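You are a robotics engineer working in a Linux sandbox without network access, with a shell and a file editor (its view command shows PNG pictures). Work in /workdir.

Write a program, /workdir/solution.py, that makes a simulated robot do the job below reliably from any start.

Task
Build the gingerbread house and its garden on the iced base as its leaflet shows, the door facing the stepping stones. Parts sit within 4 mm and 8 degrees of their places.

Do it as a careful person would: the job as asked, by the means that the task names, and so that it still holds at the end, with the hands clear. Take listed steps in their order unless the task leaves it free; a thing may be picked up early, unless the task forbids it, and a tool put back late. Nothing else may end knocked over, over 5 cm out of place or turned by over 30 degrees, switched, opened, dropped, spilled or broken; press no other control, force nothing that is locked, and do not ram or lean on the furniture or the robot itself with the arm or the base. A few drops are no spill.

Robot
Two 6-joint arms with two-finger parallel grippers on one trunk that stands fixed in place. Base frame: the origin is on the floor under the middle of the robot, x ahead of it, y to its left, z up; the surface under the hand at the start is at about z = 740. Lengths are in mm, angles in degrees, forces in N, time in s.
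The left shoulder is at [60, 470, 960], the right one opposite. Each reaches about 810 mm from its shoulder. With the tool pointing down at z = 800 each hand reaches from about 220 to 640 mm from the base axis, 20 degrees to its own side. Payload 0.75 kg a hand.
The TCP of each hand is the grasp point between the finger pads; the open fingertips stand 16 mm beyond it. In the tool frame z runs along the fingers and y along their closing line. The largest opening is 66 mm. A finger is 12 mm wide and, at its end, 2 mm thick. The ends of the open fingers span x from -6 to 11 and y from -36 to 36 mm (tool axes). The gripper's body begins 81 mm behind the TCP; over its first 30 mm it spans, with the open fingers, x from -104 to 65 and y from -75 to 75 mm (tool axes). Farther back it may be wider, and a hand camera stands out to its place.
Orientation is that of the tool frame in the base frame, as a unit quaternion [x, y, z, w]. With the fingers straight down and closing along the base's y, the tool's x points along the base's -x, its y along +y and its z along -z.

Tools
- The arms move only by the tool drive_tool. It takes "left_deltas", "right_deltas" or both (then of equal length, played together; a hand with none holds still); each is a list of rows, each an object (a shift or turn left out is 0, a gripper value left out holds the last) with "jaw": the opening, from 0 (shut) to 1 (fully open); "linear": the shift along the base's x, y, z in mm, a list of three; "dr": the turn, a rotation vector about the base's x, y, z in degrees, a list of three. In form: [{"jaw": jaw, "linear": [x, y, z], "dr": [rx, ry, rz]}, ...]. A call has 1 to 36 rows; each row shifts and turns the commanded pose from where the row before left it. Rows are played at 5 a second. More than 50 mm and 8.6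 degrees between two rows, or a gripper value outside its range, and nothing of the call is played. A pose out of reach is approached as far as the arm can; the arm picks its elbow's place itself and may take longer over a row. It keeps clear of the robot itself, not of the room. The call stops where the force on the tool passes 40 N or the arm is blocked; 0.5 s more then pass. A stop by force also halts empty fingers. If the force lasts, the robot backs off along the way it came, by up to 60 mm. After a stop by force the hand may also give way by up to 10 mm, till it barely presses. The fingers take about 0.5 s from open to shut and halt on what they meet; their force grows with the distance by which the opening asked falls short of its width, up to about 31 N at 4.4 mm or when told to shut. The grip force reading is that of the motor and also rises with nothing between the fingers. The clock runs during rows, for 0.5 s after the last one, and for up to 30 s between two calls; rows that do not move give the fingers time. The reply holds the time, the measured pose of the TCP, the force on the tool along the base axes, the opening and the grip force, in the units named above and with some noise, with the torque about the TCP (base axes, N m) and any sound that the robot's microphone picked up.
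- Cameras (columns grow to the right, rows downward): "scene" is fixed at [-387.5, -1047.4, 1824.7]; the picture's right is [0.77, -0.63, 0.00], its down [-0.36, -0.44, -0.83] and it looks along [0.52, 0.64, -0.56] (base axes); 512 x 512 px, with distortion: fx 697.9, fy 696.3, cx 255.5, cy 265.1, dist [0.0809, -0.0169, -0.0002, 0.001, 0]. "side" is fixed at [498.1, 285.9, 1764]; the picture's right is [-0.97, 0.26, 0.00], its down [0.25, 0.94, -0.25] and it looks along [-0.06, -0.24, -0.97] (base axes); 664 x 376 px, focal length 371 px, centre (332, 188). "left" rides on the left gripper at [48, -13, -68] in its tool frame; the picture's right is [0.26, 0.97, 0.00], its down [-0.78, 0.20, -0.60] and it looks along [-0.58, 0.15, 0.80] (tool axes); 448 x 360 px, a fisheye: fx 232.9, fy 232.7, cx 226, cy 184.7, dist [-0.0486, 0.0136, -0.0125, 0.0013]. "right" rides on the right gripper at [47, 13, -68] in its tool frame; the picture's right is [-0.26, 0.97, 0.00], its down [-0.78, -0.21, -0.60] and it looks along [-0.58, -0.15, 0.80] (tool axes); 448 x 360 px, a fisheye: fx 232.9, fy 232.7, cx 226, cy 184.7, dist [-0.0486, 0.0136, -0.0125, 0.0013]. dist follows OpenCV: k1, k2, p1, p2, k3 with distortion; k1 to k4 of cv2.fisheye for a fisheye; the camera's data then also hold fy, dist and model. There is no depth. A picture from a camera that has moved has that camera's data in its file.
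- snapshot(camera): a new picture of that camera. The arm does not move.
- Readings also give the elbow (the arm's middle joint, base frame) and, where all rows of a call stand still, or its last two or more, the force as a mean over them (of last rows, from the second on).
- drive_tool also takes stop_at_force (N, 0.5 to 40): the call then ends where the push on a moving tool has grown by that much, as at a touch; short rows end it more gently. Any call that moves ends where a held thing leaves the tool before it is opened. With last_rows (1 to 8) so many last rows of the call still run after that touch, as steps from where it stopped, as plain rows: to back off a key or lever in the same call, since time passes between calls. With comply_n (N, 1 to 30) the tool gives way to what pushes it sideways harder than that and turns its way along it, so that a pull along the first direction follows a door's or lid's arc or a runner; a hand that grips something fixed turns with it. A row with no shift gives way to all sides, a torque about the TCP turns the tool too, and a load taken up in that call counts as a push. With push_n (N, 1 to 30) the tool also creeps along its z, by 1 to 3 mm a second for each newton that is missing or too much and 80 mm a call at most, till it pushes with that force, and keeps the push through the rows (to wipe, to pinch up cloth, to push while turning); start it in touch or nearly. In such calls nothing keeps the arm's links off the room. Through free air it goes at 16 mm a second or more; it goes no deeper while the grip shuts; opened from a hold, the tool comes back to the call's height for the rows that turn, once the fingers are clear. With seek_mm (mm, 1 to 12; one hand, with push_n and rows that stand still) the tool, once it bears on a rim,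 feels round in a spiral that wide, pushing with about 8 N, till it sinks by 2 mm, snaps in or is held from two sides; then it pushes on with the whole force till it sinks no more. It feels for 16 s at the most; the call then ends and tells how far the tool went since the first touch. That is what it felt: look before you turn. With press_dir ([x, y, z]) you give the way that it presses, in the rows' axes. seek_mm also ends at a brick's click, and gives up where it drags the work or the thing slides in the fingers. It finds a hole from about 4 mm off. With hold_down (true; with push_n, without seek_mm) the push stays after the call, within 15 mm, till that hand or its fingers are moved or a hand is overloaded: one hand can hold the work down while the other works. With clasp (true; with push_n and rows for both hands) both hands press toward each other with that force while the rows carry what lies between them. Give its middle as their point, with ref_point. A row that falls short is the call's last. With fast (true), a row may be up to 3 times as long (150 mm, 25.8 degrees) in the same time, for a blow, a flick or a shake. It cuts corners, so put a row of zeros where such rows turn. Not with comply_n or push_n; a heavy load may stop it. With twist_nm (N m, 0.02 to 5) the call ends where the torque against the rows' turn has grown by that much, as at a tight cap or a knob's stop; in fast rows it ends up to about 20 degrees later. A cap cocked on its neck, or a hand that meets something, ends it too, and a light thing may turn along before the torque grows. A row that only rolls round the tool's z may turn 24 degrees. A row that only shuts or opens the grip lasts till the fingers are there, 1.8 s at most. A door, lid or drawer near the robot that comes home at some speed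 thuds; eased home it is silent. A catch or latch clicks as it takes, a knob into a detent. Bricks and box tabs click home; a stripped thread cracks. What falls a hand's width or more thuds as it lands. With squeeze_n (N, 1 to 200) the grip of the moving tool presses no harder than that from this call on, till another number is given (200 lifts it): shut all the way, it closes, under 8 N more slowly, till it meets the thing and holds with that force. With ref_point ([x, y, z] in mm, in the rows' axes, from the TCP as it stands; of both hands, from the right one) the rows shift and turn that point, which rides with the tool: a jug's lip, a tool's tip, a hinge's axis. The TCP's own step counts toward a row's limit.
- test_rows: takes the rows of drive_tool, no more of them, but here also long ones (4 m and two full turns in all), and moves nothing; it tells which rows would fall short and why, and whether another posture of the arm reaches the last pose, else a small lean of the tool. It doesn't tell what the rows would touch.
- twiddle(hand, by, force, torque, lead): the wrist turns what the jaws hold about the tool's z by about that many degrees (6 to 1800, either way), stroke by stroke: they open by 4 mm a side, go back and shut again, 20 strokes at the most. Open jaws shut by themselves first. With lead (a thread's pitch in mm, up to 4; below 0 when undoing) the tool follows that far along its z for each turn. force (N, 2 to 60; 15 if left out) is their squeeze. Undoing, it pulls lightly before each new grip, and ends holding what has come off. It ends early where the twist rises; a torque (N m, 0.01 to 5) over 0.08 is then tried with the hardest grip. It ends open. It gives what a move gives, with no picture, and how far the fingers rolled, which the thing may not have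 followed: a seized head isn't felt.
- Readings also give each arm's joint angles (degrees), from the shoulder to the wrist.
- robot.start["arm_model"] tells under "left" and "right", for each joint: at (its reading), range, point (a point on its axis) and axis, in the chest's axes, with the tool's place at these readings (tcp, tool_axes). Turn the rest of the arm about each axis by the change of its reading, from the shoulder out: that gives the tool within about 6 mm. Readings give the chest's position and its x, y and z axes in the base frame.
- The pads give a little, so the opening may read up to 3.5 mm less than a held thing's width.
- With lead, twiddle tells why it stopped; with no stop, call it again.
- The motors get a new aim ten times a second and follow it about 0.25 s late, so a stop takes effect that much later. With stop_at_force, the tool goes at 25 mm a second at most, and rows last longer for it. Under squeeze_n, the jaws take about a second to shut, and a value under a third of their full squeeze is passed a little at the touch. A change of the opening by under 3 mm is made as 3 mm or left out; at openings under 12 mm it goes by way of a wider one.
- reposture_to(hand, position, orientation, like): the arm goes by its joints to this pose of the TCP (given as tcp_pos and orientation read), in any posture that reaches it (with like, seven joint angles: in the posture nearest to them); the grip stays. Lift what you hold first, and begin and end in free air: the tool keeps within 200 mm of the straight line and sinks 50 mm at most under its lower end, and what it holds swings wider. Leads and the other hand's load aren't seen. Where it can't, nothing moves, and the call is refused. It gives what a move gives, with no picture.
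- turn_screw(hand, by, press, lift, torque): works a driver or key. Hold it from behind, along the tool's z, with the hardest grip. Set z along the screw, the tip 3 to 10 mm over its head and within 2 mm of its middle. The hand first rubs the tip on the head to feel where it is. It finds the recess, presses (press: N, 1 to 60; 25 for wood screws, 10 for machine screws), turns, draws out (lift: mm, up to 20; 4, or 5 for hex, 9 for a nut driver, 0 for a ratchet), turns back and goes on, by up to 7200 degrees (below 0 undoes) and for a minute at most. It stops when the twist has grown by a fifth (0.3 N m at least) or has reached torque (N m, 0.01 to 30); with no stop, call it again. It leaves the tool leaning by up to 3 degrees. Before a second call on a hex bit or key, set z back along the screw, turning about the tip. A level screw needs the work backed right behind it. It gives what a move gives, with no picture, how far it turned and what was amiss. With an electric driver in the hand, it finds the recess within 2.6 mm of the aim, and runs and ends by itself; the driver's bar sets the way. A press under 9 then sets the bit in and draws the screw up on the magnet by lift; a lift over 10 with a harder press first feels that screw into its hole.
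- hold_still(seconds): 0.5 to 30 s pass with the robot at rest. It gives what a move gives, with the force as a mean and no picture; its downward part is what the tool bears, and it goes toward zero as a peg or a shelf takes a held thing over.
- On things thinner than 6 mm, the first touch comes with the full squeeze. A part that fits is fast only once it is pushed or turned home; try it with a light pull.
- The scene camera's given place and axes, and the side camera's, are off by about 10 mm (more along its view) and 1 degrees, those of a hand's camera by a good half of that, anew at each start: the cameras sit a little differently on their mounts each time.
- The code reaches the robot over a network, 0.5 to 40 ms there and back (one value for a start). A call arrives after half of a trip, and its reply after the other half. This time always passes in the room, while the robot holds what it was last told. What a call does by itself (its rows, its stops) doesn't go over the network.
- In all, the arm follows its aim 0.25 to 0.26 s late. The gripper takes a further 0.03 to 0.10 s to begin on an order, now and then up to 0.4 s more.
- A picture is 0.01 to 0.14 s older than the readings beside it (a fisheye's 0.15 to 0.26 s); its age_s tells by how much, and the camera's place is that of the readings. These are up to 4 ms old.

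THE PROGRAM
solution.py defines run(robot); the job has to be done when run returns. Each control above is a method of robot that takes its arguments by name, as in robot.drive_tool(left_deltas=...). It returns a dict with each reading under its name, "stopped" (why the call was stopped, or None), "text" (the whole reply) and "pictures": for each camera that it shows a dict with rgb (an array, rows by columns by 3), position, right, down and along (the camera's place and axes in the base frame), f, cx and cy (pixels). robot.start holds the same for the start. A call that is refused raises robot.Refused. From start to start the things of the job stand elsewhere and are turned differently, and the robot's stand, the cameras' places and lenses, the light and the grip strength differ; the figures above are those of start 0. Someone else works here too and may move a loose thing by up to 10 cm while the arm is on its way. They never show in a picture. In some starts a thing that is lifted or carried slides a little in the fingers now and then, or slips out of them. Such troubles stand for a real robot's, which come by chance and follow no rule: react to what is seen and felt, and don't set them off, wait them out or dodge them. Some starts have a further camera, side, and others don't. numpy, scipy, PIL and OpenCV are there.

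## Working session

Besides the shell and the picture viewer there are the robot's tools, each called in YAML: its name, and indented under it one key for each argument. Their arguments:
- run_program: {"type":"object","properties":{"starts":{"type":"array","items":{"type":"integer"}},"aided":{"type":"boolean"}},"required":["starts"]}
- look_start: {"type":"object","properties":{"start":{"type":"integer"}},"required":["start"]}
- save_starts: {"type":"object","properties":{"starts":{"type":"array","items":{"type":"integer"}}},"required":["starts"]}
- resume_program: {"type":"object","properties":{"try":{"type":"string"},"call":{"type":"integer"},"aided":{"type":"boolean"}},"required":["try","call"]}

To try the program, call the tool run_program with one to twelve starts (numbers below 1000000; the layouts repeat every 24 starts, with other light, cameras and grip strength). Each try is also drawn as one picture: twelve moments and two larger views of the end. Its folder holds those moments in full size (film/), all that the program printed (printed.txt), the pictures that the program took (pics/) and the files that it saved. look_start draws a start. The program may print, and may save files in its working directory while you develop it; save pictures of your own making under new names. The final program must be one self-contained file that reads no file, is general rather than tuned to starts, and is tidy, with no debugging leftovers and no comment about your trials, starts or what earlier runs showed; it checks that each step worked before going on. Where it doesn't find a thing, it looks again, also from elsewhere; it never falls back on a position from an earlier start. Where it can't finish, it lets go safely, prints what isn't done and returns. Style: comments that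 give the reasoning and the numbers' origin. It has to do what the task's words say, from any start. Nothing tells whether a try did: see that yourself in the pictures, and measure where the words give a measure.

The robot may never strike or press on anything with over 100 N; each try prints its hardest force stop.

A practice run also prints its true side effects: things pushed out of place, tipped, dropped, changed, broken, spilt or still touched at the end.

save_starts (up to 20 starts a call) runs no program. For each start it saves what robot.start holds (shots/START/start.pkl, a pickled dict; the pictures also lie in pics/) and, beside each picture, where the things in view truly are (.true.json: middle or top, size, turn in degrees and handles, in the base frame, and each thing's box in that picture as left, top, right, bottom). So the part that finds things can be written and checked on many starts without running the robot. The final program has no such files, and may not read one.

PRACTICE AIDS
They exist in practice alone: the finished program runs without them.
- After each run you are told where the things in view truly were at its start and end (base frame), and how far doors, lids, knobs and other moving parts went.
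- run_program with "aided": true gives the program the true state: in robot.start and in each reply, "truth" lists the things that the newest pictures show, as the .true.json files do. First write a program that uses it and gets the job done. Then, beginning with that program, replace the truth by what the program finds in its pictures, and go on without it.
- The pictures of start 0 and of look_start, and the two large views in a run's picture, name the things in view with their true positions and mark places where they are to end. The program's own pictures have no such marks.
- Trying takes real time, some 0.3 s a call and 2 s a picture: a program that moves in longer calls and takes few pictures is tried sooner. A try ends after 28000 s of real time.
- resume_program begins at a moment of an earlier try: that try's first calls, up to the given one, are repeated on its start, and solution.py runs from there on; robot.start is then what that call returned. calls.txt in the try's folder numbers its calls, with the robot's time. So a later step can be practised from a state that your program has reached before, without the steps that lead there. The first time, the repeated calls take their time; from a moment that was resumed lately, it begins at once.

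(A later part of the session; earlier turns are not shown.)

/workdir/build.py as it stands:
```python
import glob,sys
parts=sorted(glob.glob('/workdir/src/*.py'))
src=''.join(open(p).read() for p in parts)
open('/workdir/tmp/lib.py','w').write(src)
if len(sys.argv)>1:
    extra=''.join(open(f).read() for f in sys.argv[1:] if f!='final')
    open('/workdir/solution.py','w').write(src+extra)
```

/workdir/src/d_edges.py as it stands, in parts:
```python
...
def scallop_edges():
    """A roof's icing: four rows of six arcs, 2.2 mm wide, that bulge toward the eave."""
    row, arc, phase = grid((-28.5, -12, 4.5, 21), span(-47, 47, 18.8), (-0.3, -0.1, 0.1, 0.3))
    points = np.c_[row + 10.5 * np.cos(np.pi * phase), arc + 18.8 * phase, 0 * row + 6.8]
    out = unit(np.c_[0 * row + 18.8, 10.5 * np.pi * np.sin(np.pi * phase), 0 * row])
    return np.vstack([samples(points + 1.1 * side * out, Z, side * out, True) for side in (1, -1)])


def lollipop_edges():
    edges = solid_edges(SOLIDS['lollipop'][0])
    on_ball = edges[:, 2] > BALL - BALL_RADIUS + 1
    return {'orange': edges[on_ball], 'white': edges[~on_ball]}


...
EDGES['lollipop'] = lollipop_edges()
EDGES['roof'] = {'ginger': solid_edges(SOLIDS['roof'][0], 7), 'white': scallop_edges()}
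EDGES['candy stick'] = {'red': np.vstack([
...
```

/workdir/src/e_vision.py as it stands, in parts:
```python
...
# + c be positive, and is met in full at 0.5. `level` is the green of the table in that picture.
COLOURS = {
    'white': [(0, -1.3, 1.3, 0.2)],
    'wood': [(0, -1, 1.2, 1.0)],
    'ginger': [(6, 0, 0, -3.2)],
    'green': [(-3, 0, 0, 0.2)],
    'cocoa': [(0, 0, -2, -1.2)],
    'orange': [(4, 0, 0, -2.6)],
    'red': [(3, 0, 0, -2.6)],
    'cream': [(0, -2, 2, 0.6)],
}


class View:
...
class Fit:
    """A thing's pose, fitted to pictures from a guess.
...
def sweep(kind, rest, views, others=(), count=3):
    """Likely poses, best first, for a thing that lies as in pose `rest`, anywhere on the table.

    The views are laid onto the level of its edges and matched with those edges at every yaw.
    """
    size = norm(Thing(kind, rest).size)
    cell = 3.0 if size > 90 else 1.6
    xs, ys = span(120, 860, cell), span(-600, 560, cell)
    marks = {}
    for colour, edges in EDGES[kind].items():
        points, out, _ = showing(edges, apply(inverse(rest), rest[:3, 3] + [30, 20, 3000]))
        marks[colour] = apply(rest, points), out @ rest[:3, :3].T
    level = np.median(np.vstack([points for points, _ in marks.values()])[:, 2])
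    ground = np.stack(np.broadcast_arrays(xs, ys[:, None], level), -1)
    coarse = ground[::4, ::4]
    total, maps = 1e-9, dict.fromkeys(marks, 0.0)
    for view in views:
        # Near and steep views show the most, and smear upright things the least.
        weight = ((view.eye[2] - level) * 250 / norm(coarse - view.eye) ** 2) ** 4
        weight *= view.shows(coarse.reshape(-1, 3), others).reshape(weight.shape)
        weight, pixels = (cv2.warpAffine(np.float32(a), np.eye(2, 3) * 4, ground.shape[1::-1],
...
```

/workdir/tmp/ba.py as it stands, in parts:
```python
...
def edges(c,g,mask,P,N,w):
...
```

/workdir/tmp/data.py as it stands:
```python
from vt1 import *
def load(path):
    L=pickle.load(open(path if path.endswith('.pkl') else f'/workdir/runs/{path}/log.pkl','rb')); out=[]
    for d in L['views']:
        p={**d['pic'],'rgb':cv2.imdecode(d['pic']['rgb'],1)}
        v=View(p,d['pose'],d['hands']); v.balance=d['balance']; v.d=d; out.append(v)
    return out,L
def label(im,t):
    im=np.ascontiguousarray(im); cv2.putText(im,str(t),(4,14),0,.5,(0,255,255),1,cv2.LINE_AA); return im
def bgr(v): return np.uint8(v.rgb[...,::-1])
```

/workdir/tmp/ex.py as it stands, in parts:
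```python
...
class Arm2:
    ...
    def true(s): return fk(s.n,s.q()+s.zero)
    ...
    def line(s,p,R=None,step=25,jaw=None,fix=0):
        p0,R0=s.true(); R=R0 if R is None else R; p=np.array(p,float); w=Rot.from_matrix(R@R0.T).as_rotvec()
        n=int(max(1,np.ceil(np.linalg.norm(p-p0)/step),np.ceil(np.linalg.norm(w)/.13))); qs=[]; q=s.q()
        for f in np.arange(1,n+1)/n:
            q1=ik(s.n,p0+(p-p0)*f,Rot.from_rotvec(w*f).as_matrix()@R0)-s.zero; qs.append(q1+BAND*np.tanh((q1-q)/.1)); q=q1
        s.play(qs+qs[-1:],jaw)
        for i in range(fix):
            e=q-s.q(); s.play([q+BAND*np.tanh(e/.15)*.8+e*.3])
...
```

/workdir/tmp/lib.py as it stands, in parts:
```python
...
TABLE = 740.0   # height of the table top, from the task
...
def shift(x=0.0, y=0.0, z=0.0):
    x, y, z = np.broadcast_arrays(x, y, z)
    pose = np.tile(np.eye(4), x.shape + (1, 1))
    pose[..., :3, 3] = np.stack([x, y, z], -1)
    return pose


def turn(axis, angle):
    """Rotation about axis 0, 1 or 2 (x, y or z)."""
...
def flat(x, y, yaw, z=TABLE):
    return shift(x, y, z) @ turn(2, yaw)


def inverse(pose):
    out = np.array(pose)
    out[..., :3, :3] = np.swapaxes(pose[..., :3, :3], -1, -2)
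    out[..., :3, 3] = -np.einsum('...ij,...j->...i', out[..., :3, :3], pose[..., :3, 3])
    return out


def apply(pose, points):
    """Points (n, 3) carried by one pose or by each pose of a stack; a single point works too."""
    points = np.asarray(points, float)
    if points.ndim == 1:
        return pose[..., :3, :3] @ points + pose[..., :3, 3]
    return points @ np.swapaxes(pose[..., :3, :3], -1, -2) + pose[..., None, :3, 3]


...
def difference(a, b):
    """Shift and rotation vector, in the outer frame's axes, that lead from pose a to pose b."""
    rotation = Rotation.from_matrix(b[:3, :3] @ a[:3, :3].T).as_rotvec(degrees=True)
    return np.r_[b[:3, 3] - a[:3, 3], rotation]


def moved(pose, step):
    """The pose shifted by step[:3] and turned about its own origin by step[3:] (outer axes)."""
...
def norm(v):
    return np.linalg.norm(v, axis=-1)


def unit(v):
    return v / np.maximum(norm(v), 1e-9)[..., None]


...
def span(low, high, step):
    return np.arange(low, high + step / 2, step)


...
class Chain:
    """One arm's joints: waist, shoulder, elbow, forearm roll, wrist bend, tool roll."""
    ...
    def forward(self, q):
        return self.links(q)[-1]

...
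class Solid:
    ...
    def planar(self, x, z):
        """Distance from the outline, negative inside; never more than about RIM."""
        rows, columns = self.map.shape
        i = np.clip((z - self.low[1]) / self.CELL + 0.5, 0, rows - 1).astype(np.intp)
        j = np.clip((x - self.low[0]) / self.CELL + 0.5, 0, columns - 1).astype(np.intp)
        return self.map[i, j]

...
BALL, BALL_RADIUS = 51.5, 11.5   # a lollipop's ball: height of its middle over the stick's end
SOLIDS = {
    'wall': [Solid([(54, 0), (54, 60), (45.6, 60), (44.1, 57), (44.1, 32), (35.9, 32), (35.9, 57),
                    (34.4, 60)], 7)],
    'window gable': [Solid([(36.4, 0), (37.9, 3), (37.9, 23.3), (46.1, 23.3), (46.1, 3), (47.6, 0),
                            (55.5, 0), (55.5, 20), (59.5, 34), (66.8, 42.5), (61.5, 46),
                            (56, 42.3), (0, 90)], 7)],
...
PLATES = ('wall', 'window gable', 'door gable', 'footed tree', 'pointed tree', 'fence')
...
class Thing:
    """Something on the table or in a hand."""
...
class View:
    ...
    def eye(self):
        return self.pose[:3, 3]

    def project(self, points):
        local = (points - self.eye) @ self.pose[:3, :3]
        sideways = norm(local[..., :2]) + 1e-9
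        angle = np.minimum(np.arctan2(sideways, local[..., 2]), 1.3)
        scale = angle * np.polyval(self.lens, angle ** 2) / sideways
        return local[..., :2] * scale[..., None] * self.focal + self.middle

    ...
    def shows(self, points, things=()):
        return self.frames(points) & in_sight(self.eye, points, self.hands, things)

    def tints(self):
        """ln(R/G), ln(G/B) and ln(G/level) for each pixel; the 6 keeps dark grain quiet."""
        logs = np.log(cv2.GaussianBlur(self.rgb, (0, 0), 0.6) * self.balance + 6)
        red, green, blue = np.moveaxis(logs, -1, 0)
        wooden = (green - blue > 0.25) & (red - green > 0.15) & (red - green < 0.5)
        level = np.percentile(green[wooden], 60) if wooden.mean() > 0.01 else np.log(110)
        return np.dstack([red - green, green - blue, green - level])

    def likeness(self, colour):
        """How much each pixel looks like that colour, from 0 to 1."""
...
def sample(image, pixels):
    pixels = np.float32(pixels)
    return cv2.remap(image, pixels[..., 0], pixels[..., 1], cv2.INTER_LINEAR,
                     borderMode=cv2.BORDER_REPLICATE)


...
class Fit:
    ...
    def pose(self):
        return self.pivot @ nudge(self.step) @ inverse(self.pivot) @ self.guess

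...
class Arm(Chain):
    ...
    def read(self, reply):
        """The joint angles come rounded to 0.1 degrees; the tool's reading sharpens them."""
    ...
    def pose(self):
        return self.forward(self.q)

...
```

View /workdir/tmp/a.png

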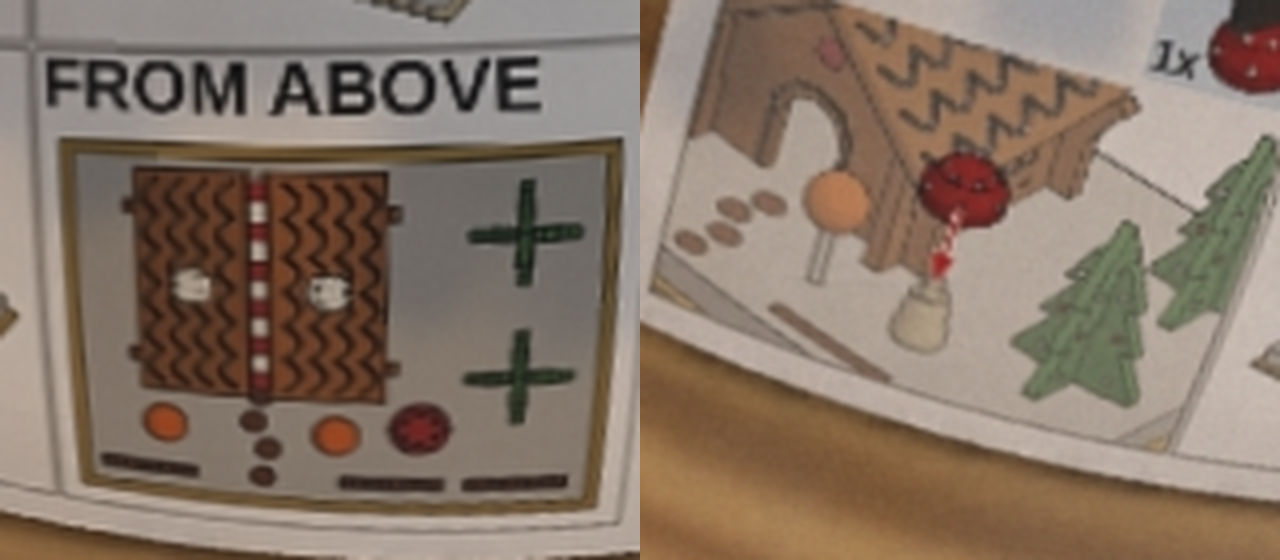

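```bash
cd /workdir/tmp; cat >> data.py <<'EOF'
NAMES={'iced base':'base','side wall':'wall','footed tree half':'footed tree','pointed tree half':'pointed tree','door gable':'door gable','window gable':'window gable','chocolate fence':'fence','lollipop':'lollipop','roof panel':'roof'}
def true_things(tr,G=np.eye(4)):
    out=[]
    for t in tr:
        k=NAMES[t['name']]; th=Thing(k,np.eye(4)); th.raw=t
        th.pose=G@flat(*t['centre'][:2],t['yaw'],t['centre'][2])@shift(*-th.middle); out.append(th)
    return out
def start_truth(k):
    import glob
    best={}
    for f in glob.glob(f'/workdir/shots/{k%24}/pics/*.true.json'):
        T=json.load(open(f))['things']
        if len(T)>len(best): best=T
    return best
def scene(run,k):
    V,L=load(f'{run}_start{k}'); tr=start_truth(k); mine=[t for t in V[-1].d['things'] if t[0]=='base'][0][1]
    G=mine@inverse(true_things(tr)[0].pose); return V,true_things(tr,G),G
def recal(V):
    "early views get the final calibration"
    for v in V:
        last=[w for w in V if w.d['arm']==v.d['arm']][-1].d
        v.pose=Chain(v.d['arm']).forward(v.d['reading']+last['zero'])@last['mount']; v.balance=last['balance']
EOF
cat > c1.py <<'EOF'
from data import *
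S={}
def add(n,v,P,things,k):
    P=P[v.shows(P,things)]
    if len(P):
        v.likeness('white'); S.setdefault(n,[]).append(np.c_[sample(v.maps['tints'],v.project(P)[None])[0],np.full(len(P),k)])
rng=np.random.default_rng(0)
for k in range(12):
    V,T,G=scene('020',k); recal(V); print(k,len(T),difference(np.eye(4),G)[[0,1,2,5]],V[-1].balance,[v for v in V if v.d['arm']=='right'][-1].balance)
    for v in V:
        for t in T:
            s=SOLIDS[t.kind][0]
            if t.kind in PLATES:
                p=rng.uniform(-1,1,(300,3))*t.size+t.middle; p=p[(s.planar(p[:,0],p[:,2])<-4)&(p[:,2]>14)]; e=apply(inverse(t.pose),v.eye)
                if abs(unit(e)[1])<.25: continue
                p[:,1]=np.sign(e[1])*(t.size[1]+.5); add(t.kind.split()[-1],v,apply(t.pose,p)[:40],T,k)
            elif t.kind=='roof':
                p=rng.uniform(-1,1,(100,3))*[33,56,0]+[0,0,7]; add('roof',v,apply(t.pose,p),T,k)
            elif t.kind=='base':
                p=rng.uniform(-1,1,(60,3))*[120,85,0]+[0,0,19]; add('icing',v,apply(t.pose,p),T,k)
        p=rng.uniform(0,1,(200,3))*[130,500,0]+[200,-100,741]; add('table',v,p,T,k)
        # rack: strips between slots
        w=[t for t in T if t.kind=='wall']; w.sort(key=lambda t:t.pose[0,3]); R=w[0].pose@turn(2,90)@shift(z=-5)
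        p=np.c_[rng.choice(span(-102.5,102.5,41),100)+rng.uniform(-10,10,100),rng.uniform(-90,90,100),np.full(100,17)]; add('rack',v,apply(R,p),T,k)
S={n:np.vstack(a) for n,a in S.items()}; pickle.dump(S,open('S.pkl','wb'))
for n,a in S.items(): print(n.ljust(6),len(a),*[np.percentile(a[:,j],[5,25,50,75,95]) for j in range(3)])
EOF
python3 c1.py
```

```text
0 16 [-4.86  1.26 -0.54 -0.46] [0.98 1.   1.  ] [0.96 1.   1.03]
1 16 [ 0.92 -6.88 -1.19  1.24] [0.96 1.   1.  ] [0.97 1.   1.  ]
2 16 [-3.46  2.11 -0.03 -0.15] [0.96 1.   1.01] [0.96 1.   1.01]
3 16 [ 0.9   3.69 -0.47  0.19] [0.94 1.   1.02] [0.92 1.   1.05]
4 16 [-2.18  4.48 -1.92 -0.22] [0.96 1.   1.01] [0.96 1.   1.02]
5 16 [ 3.45 -1.4  -0.33  0.23] [0.98 1.   0.98] [0.97 1.   1.  ]
6 16 [ 0.75 -6.51 -0.66  1.26] [0.97 1.   0.98] [0.94 1.   1.02]
7 16 [-2.29 -4.59 -0.63  0.58] [0.95 1.   1.04] [0.94 1.   1.03]
8 16 [-3.51 -4.07 -1.35 -0.06] [0.96 1.   1.01] [1.01 1.   0.98]
9 16 [-1.22  2.77 -0.94 -0.81] [0.95 1.   1.03] [0.95 1.   1.02]
10 16 [ 4.47 -4.35 -0.74  0.41] [0.97 1.   1.01] [1.01 1.   1.01]
11 16 [ 3.42  2.28 -0.72 -0.33] [0.97 1.   1.01] [0.95 1.   1.04]
icing  10096 [-0.03 -0.    0.01  0.02  0.18] [-0.04 -0.    0.    0.01  0.1 ] [-0.65  0.46  0.53  0.58  0.68]
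roof   20339 [0.1  0.17 0.23 0.32 0.41] [0.05 0.11 0.17 0.28 0.43] [-0.33 -0.11  0.03  0.18  0.36]
table  19129 [0.16 0.25 0.28 0.3  0.34] [0.19 0.37 0.41 0.44 0.47] [-0.52 -0.18 -0.05  0.07  0.21]
rack   7128 [-0.02  0.15  0.17  0.2   0.26] [0.02 0.24 0.27 0.31 0.37] [-0.75 -0.28 -0.11  0.06  0.27]
gable  3242 [0.08 0.36 0.49 0.54 0.59] [0.08 0.31 0.49 0.56 0.63] [-1.13 -0.92 -0.76 -0.59 -0.23]
tree   5398 [-0.49 -0.41 -0.34 -0.21 -0.01] [0.11 0.47 0.54 0.6  0.67] [-0.82 -0.6  -0.49 -0.38 -0.2 ]
fence  4234 [-0.06  0.16  0.24  0.34  0.45] [-0.02  0.15  0.24  0.34  0.47] [-1.04 -0.79 -0.63 -0.44 -0.19]
wall   2773 [0.13 0.28 0.41 0.5  0.56] [0.08 0.22 0.38 0.51 0.62] [-1.15 -0.9  -0.69 -0.46 -0.15]
```

```bash
cd /workdir/tmp; cat > c2.py <<'EOF'
from data import *
rows=[]
for k,i in ((6,12),(0,18),(4,14),(8,19)):
    V,T,G=scene('020',k); recal(V); v=V[i]; t=v.tints()
    f=lambda a,lo,hi:cv2.applyColorMap(np.uint8(np.clip((a-lo)/(hi-lo),0,1)*255),cv2.COLORMAP_TURBO)
    rows+=[im[:260] for im in [bgr(v),f(t[...,0],0,.8),f(t[...,1],0,.8),f(t[...,2],-1.2,.8)]]
tile(rows,4)
EOF
python3 c2.py
```

```text
(no output)
```

View /workdir/tmp/a.png

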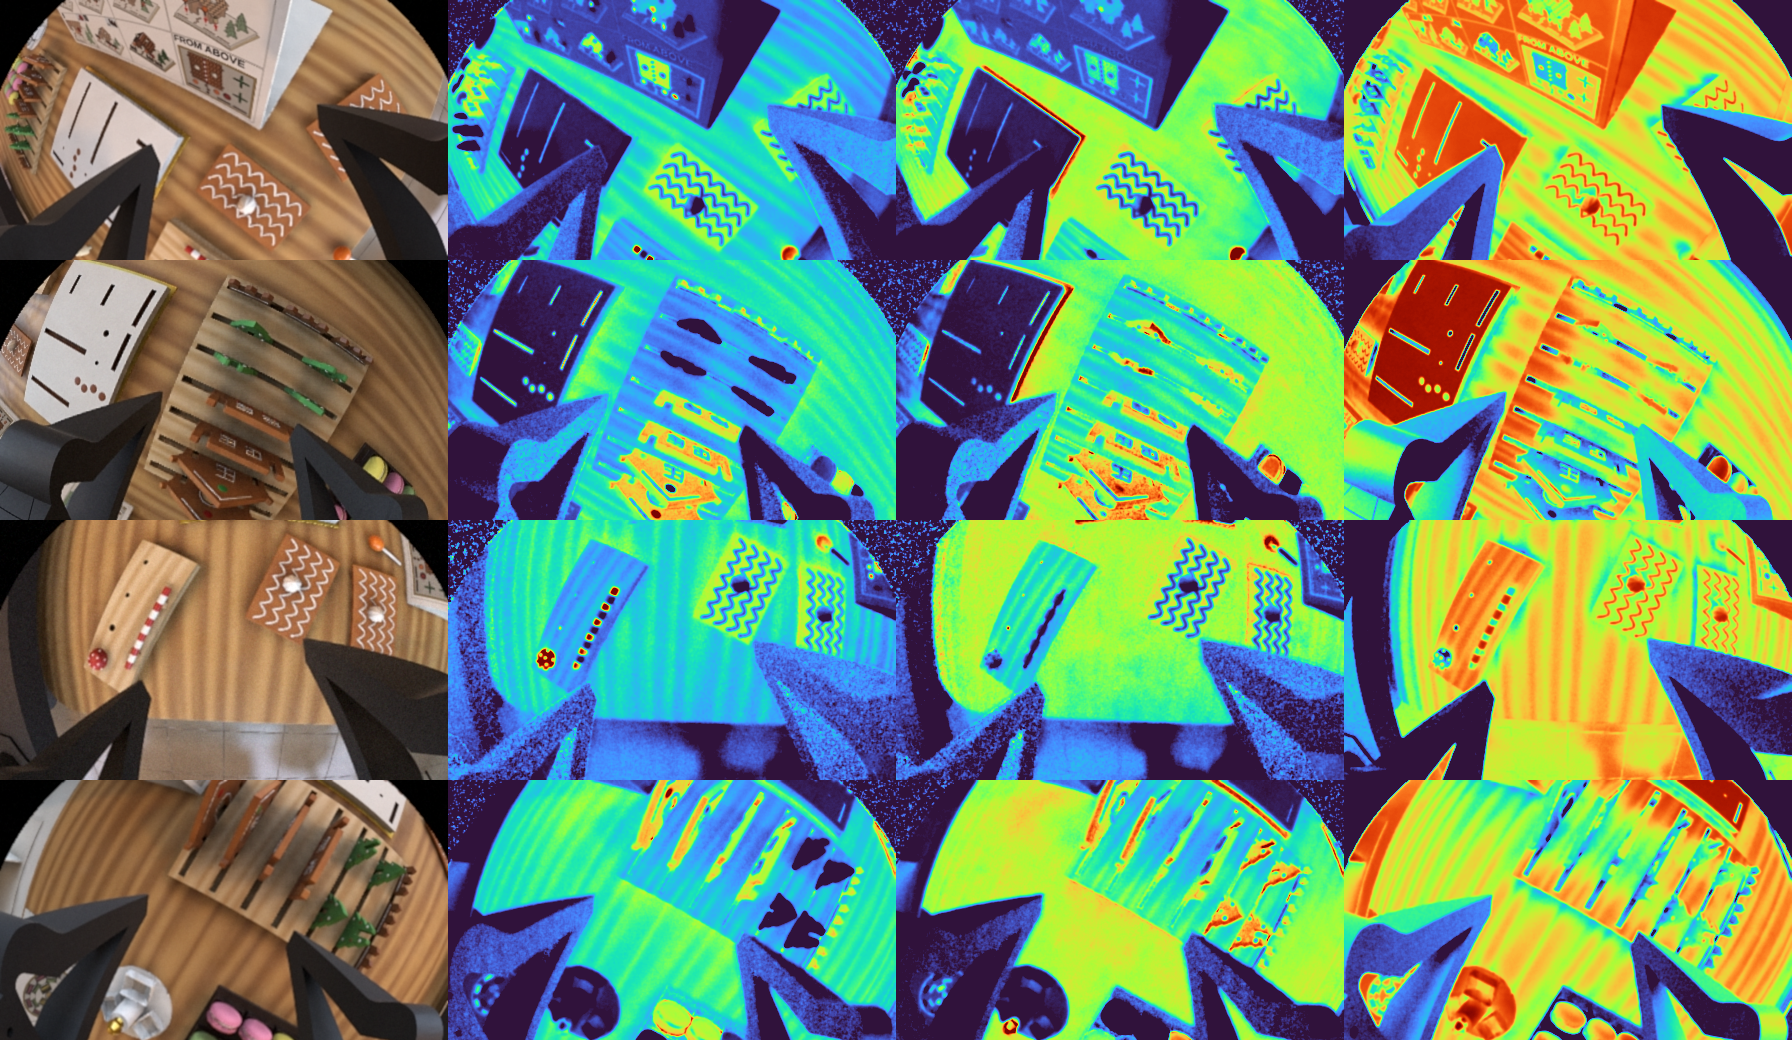

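```bash
cd /workdir/tmp; cat > c3.py <<'EOF'
from data import *
rows=[]
def crop(v,P,r=45):
    p=v.project(np.array([P]))[0].round().astype(int); return (slice(max(p[1]-r,0),max(p[1]-r,0)+2*r),slice(max(p[0]-r,0),max(p[0]-r,0)+2*r))
for k,i,xy in ((6,11,(215,74)),(6,11,(295,110)),(6,14,(200,163)),(0,18,(320,45)),(8,19,(385,190)),(4,14,(378,35)),(6,10,(92,163))):
    V,T,G=scene('020',k); recal(V); v=V[i]; t=v.tints(); r=28
    s=(slice(xy[1]-r,xy[1]+r),slice(xy[0]-r,xy[0]+r))
    f=lambda a,lo,hi:cv2.applyColorMap(np.uint8(np.clip((a-lo)/(hi-lo),0,1)*255),cv2.COLORMAP_TURBO)
    P=t[s].reshape(-1,3); c=bgr(v)[s].reshape(-1,3)
    def sc(a,b,ax,bx):
        im=np.full((224,224,3),255,np.uint8)
        for g in np.arange(-2,2,.2):
            x=int((g-ax[0])/(ax[1]-ax[0])*224); y=int(224-(g-bx[0])/(bx[1]-bx[0])*224); col=(0,0,0) if abs(g)<.01 else (220,220,220)
            cv2.line(im,(x,0),(x,224),col); cv2.line(im,(0,y),(224,y),col)
        for x,y,cc in zip(a,b,c): cv2.circle(im,(int((x-ax[0])/(ax[1]-ax[0])*224),int(224-(y-bx[0])/(bx[1]-bx[0])*224)),1,[int(u) for u in cc],-1)
        return im
    rows.append([cv2.resize(bgr(v)[s],(224,224),interpolation=cv2.INTER_NEAREST),sc(P[:,0],P[:,1],(-.1,1.1),(-.1,1.1)),sc(P[:,0],P[:,2],(-.1,1.1),(-1.4,.8))])
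tile([r[j] for j in range(3) for r in rows],7)
EOF
python3 c3.py
```

```text
(no output)
```

View /workdir/tmp/a.png

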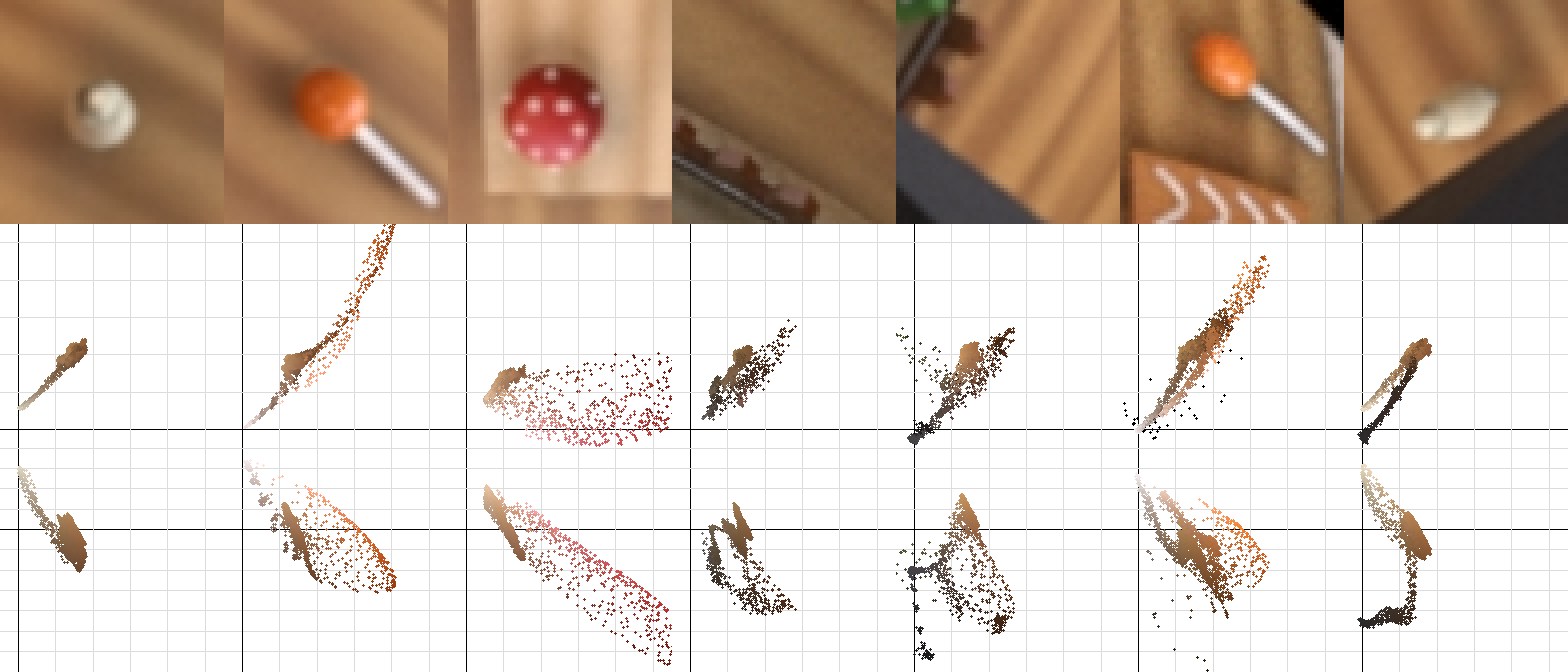

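```bash
cd /workdir; python3 - <<'EOF'
import re
p='src/e_vision.py'; s=open(p).read()
a=s.index("COLOURS = {"); b=s.index("}\n",a)+2
s=s[:a]+'''COLOURS = {
    'white': [(0, -1.3, 1.3, 0.2)],
    'sugar': [(-3, -3, 1, 1.0)],
    'wood': [(-3, -3, 0.6, 1.7), (0, 6, 0, -0.6), (5, 0, 0, 0.3), (0, 0, 1.5, 1.5)],
    'ginger': [(13, -7.5, 0, -1.15), (7, 0, 0, -1.8), (-2, 2, 0, 1.0)],
    'green': [(-4, 1, 0, -0.7)],
    'cocoa': [(7, -4.5, -1, -0.75), (0, 0, -2, -0.3), (6, 0, 0, -0.5)],
    'orange': [(4, 2.5, 1.2, -2.9), (-2, 3, 0, 0.3)],
    'red': [(3, -3, 0, -0.75)],
    'cream': [(-14, 7, 0, 0), (0, 10, 0, -0.6), (6, 0, 0, 1.0), (0, 0, 2, 1.8)],
}
'''+s[b:]
open(p,'w').write(s)
p='src/d_edges.py'; s=open(p).read()
s=s.replace("'white': edges[~on_ball]","'sugar': edges[~on_ball]").replace("'white': scallop_edges()","'sugar': scallop_edges()")
open(p,'w').write(s)
EOF
python3 build.py; cd tmp; cat > c2.py <<'EOF'
from data import *
rows=[]
for k,i in ((6,10),(0,18),(4,14),(8,19),(2,18)):
    V,T,G=scene('020',k); recal(V); v=V[i]
    L=lambda *n:np.uint8(255*np.dstack([v.likeness(c) for c in n][::-1]))
    rows+=[im[:230] for im in [bgr(v),L('ginger','green','sugar'),L('red','cream','wood'),L('orange','cocoa','cocoa')]]
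tile(rows,4)
EOF
python3 c2.py
```

```text
(no output)
```

View /workdir/tmp/a.png

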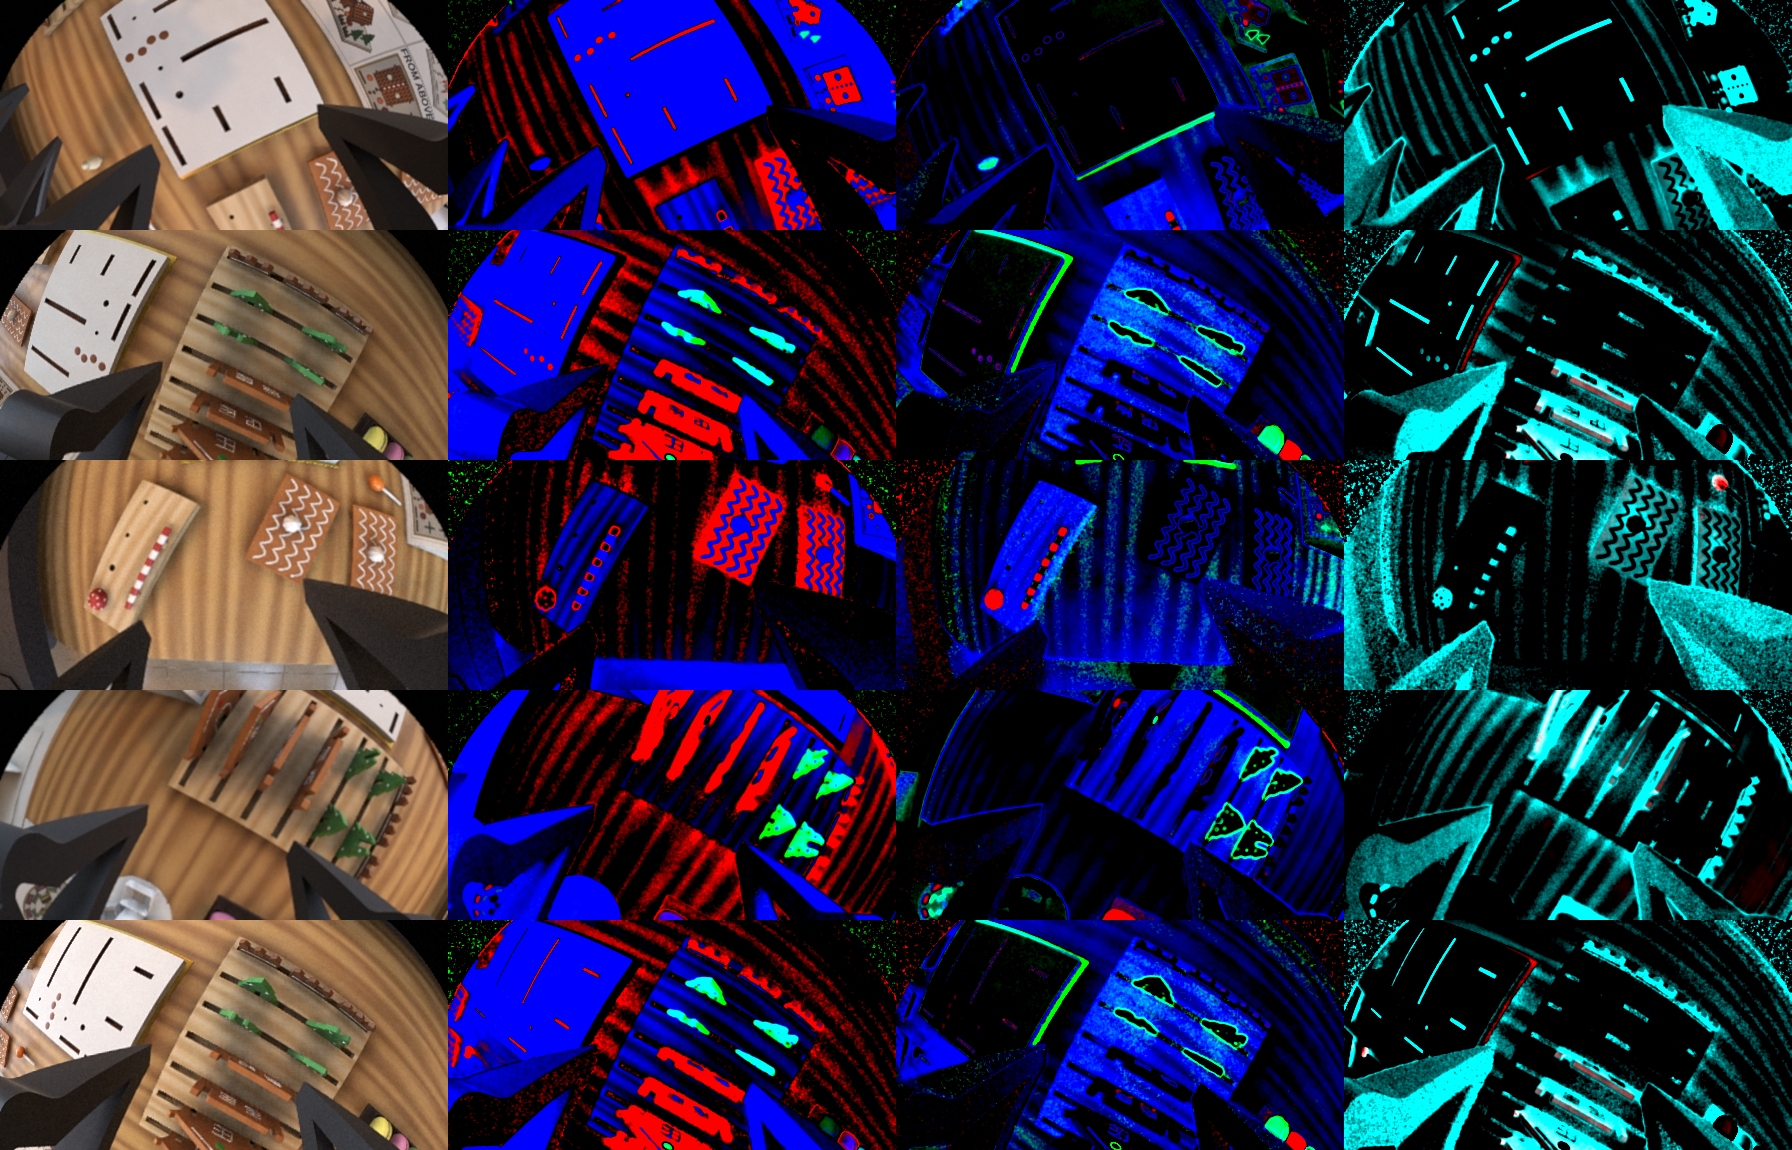

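```bash
cd /workdir; python3 - <<'EOF'
p='src/e_vision.py'; s=open(p).read()
s=s.replace("[(13, -7.5, 0, -1.15), (7, 0, 0, -1.8), (-2, 2, 0, 1.0)]","[(9, -5, 0, -1.1), (7, 0, 0, -1.8), (-2, 2, 0, 1.0)]")
s=s.replace("[(-14, 7, 0, 0), (0, 10, 0, -0.6), (6, 0, 0, 1.0), (0, 0, 2, 1.8)]","[(-12, 5, 0, 0.35), (0, 10, 0, -0.6), (0, -5, 0, 1.9), (8, 0, 0, 0.7), (0, 0, 2, 1.6)]")
open(p,'w').write(s)
EOF
python3 build.py; cd tmp; cat > d1.py <<'EOF'
from data import *
import sys
REST={'rack':[flat(0,0,0)],'block':[flat(0,0,0)],'roof':[flat(0,0,0)],
 'candy stick':[shift(z=TABLE+24.6)@turn(0,90)],'cap':[shift(z=TABLE+20)],
 'lollipop':[shift(z=TABLE+11.5)@turn(0,79.4)@shift(z=-BALL),shift(z=TABLE+50-BALL)],
 'stem':[shift(z=TABLE),shift(z=TABLE+9.3)@turn(0,97)@shift(z=-14)]}
for k in map(int,sys.argv[2:]):
    V,T,G=scene('020',k); recal(V); V=V[-10:]; base=T[0]
    for kind in sys.argv[1].split(','):
        for r,rest in enumerate(REST[kind]):
            t0=time.time(); P=sweep(kind,rest,V,[base],count=3); t1=time.time(); out=[]
            for p in P:
                th=Thing(kind,p); piv=shift(*(apply(p,[0,0,BALL]) if kind=='lollipop' else th.centre))
                tilt=15 if kind=='lollipop' else 1 if kind!='stem' else 3
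                f=Fit(kind,p,V,[4,4,6 if kind=='lollipop' else 2,tilt,tilt,8 if kind in('lollipop','stem') else 3],[base],piv); c=Thing(kind,f.pose).centre
                d=min([norm((t.centre-c)[:2]) for t in T if t.kind==kind],default=-1)
                out.append('(%3.0f %4.0f %3.0f) n%3d m%.2f d%3.0f'%(*c,f.count,f.match,d))
            print(k,kind[:5],r,'%.1f %.1f'%(t1-t0,time.time()-t1),' | '.join(out))
EOF
python3 d1.py rack,block,roof,"candy stick",cap,lollipop,stem 0 6 8
```

```text
0 rack 0 0.9 0.6 (460  315 747) n1872 m0.56 d -1 | (500  318 747) n1973 m0.49 d -1 | (419  312 747) n1864 m0.50 d -1
0 block 0 0.6 0.2 (401 -180 753) n145 m0.66 d -1 | (414  311 751) n134 m0.59 d -1 | (483  266 750) n157 m0.41 d -1
0 roof 0 4.3 0.5 (551 -135 758) n843 m0.76 d  0 | (696 -287 756) n418 m0.75 d  4 | (583 -139 758) n928 m0.38 d 33
0 candy 0 1.8 0.2 (427 -177 762) n401 m0.79 d -1 | (427 -135 766) n371 m0.40 d -1 | (428 -217 762) n356 m0.56 d -1
0 cap 0 0.6 0.1 (382 -246 766) n 70 m0.73 d -1 | (428  559 773) n 70 m0.61 d -1 | (478  507 771) n 31 m0.56 d -1Traceback (most recent call last):
  File "/workdir/tmp/d1.py", line 11, in <module>
    t0=time.time(); P=sweep(kind,rest,V,[base],count=3); t1=time.time(); out=[]
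                      ~~~~~^^^^^^^^^^^^^^^^^^^^^^^^^^^^
  File "/workdir/tmp/lib.py", line 722, in sweep
    np.add.at(stencil, (spots[:, 1], spots[:, 0]), side / len(spots) / len(marks))
    ~~~~~~~~~^^^^^^^^^^^^^^^^^^^^^^^^^^^^^^^^^^^^^^^^^^^^^^^^^^^^^^^^^^^^^^^^^^^^^
IndexError: index 57 is out of bounds for axis 0 with size 53
```

```bash
cd /workdir; python3 - <<'EOF'
p='src/e_vision.py'; s=open(p).read()
s=s.replace("""    size = norm(Thing(kind, rest).size)
""","""    thing = Thing(kind, rest)
    size, rest = norm(thing.size), moved(rest, thing.centre * [-1, -1, 0])
""")
s=s.replace("""        marks[colour] = apply(rest, points), out @ rest[:3, :3].T
""","""        if len(points):
            marks[colour] = apply(rest, points), out @ rest[:3, :3].T
""")
open(p,'w').write(s)
EOF
python3 build.py; cd tmp; python3 d1.py rack,block,roof,"candy stick",cap,lollipop,stem 0 6 8
```

```text
0 rack 0 0.9 0.7 (460  315 747) n1872 m0.56 d -1 | (500  318 747) n1973 m0.49 d -1 | (419  312 747) n1864 m0.50 d -1
0 block 0 0.6 0.2 (401 -180 753) n145 m0.66 d -1 | (414  311 751) n134 m0.59 d -1 | (483  266 750) n157 m0.41 d -1
0 roof 0 4.6 0.5 (551 -135 758) n843 m0.76 d  0 | (696 -287 756) n418 m0.75 d  4 | (583 -139 758) n928 m0.38 d 33
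0 candy 0 1.8 0.2 (427 -177 762) n401 m0.79 d -1 | (427 -135 766) n371 m0.40 d -1 | (428 -217 762) n356 m0.56 d -1
0 cap 0 0.6 0.1 (382 -246 766) n 70 m0.73 d -1 | (428  559 773) n 70 m0.61 d -1 | (478  507 771) n 31 m0.56 d -1
0 lolli 0 1.9 0.3 (546 -281 746) n289 m0.86 d  1 | (572 -307 742) n259 m0.53 d 38 | (373   28 755) n225 m0.35 d232
0 lolli 1 0.7 0.2 (684 -321 769) n 33 m0.34 d145 | (707 -285 770) n 49 m0.31 d162 | (699 -298 769) n 54 m0.21 d155
0 stem 0 0.7 0.1 (747 -171 759) n 77 m0.24 d -1 | (536  325 761) n255 m0.04 d -1 | (748 -154 760) n 84 m0.21 d -1
0 stem 1 1.2 0.1 (727 -210 750) n 96 m0.43 d -1 | (726 -227 749) n 62 m0.25 d -1 | (751 -212 749) n 73 m0.31 d -1
6 rack 0 0.9 0.6 (458  346 746) n1165 m0.56 d -1 | (456  310 746) n1372 m0.45 d -1 | (417  348 746) n1152 m0.49 d -1
6 block 0 0.6 0.2 (456 -236 755) n222 m0.35 d -1 | (476  304 747) n114 m0.34 d -1 | (476  286 746) n110 m0.46 d -1
6 roof 0 4.6 0.4 (727 -270 757) n526 m0.47 d  1 | (581 -209 759) n1112 m0.59 d  2 | (739 -240 757) n512 m0.26 d 31
6 candy 0 2.0 0.3 (484 -233 764) n570 m0.64 d -1 | (484 -192 764) n638 m0.40 d -1 | (483 -271 763) n660 m0.41 d -1
6 cap 0 0.7 0.1 (437 -299 768) n150 m0.74 d -1 | (768  116 763) n 20 m0.41 d -1 | (773  110 765) n 19 m0.47 d -1
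6 lolli 0 2.0 0.3 (328 -132 748) n342 m0.74 d  3 | (480  -92 745) n106 m0.38 d157 | (446  162 751) n 82 m0.15 d318
6 lolli 1 0.7 0.2 (763 -317 769) n 96 m0.16 d177 | (763 -259 767) n117 m0.20 d199 | (727 -283 769) n145 m0.14 d156
6 stem 0 0.7 0.2 (405  399 757) n129 m0.35 d -1 | (311  -11 764) n261 m0.44 d -1 | (860 -553 761) n118 m0.14 d -1
6 stem 1 1.3 0.1 (847 -105 750) n 66 m0.44 d -1 | (825 -196 749) n143 m0.36 d -1 | (339  411 743) n110 m0.35 d -1
8 rack 0 0.9 0.5 (538  182 745) n1736 m0.48 d -1 | (579  182 745) n1630 m0.44 d -1 | (497  182 745) n1861 m0.42 d -1
8 block 0 0.6 0.2 (442 -336 748) n144 m0.39 d -1 | (560  144 749) n117 m0.29 d -1 | (560  172 749) n121 m0.31 d -1
8 roof 0 4.5 0.5 (329  -52 758) n1126 m0.50 d  1 | (668 -348 756) n593 m0.74 d  4 | (345  -23 758) n991 m0.27 d 33
8 candy 0 1.8 0.2 (471 -335 762) n375 m0.73 d -1 | (470 -292 763) n389 m0.50 d -1 | (471 -373 762) n323 m0.52 d -1
8 cap 0 0.6 0.1 (426 -404 765) n 70 m0.73 d -1 | (482  509 774) n106 m0.33 d -1 | (538  401 775) n127 m0.39 d -1
8 lolli 0 1.8 0.3 (562 -319 745) n151 m0.91 d  3 | (331 -199 746) n298 m0.79 d  2 | (574 -356 742) n116 m0.50 d 40
8 lolli 1 0.6 0.3 (304  -10 759) n240 m0.16 d190 | (280  -52 772) n287 m0.13 d154 | (336  -45 770) n317 m0.21 d153
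8 stem 0 0.6 0.2 (711  497 765) n132 m0.27 d -1 | (354 -343 763) n243 m0.52 d -1 | (466  226 763) n249 m0.14 d -1
8 stem 1 1.1 0.1 (840 -338 748) n 78 m0.32 d -1 | (817  527 751) n 90 m0.57 d -1 | (731  506 753) n144 m0.47 d -1
```

```bash
cd /workdir/tmp; cat >> data.py <<'EOF'
def mosaic(views,level=TABLE,cell=1.6,others=(),f=lambda v:v.rgb[...,::-1]):
    xs,ys=span(150,860,cell),span(-600,560,cell)
    ground=np.stack(np.broadcast_arrays(xs[::-1,None],ys[::-1],level),-1); tot=1e-9; acc=0
    for v in views:
        c=ground[::4,::4]; w=((v.eye[2]-level)*250/norm(c-v.eye)**2)**4*v.shows(c.reshape(-1,3),others).reshape(c.shape[:2])
        w,px=(cv2.warpAffine(np.float32(a),np.eye(2,3)*4,ground.shape[1::-1],borderMode=cv2.BORDER_REPLICATE) for a in (w,v.project(c)))
        w=w**2; tot=tot+w[...,None]; acc=acc+w[...,None]*sample(np.ascontiguousarray(f(v)),px)
    return np.uint8(acc/tot)
EOF
python3 -c "
from data import *
ims=[]
for k in range(12):
    V,T,G=scene('020',k); recal(V); ims.append(label(mosaic(V[-10:],TABLE+12,2.0),k))
tile(ims,3)"
```

```text
(no output)
```

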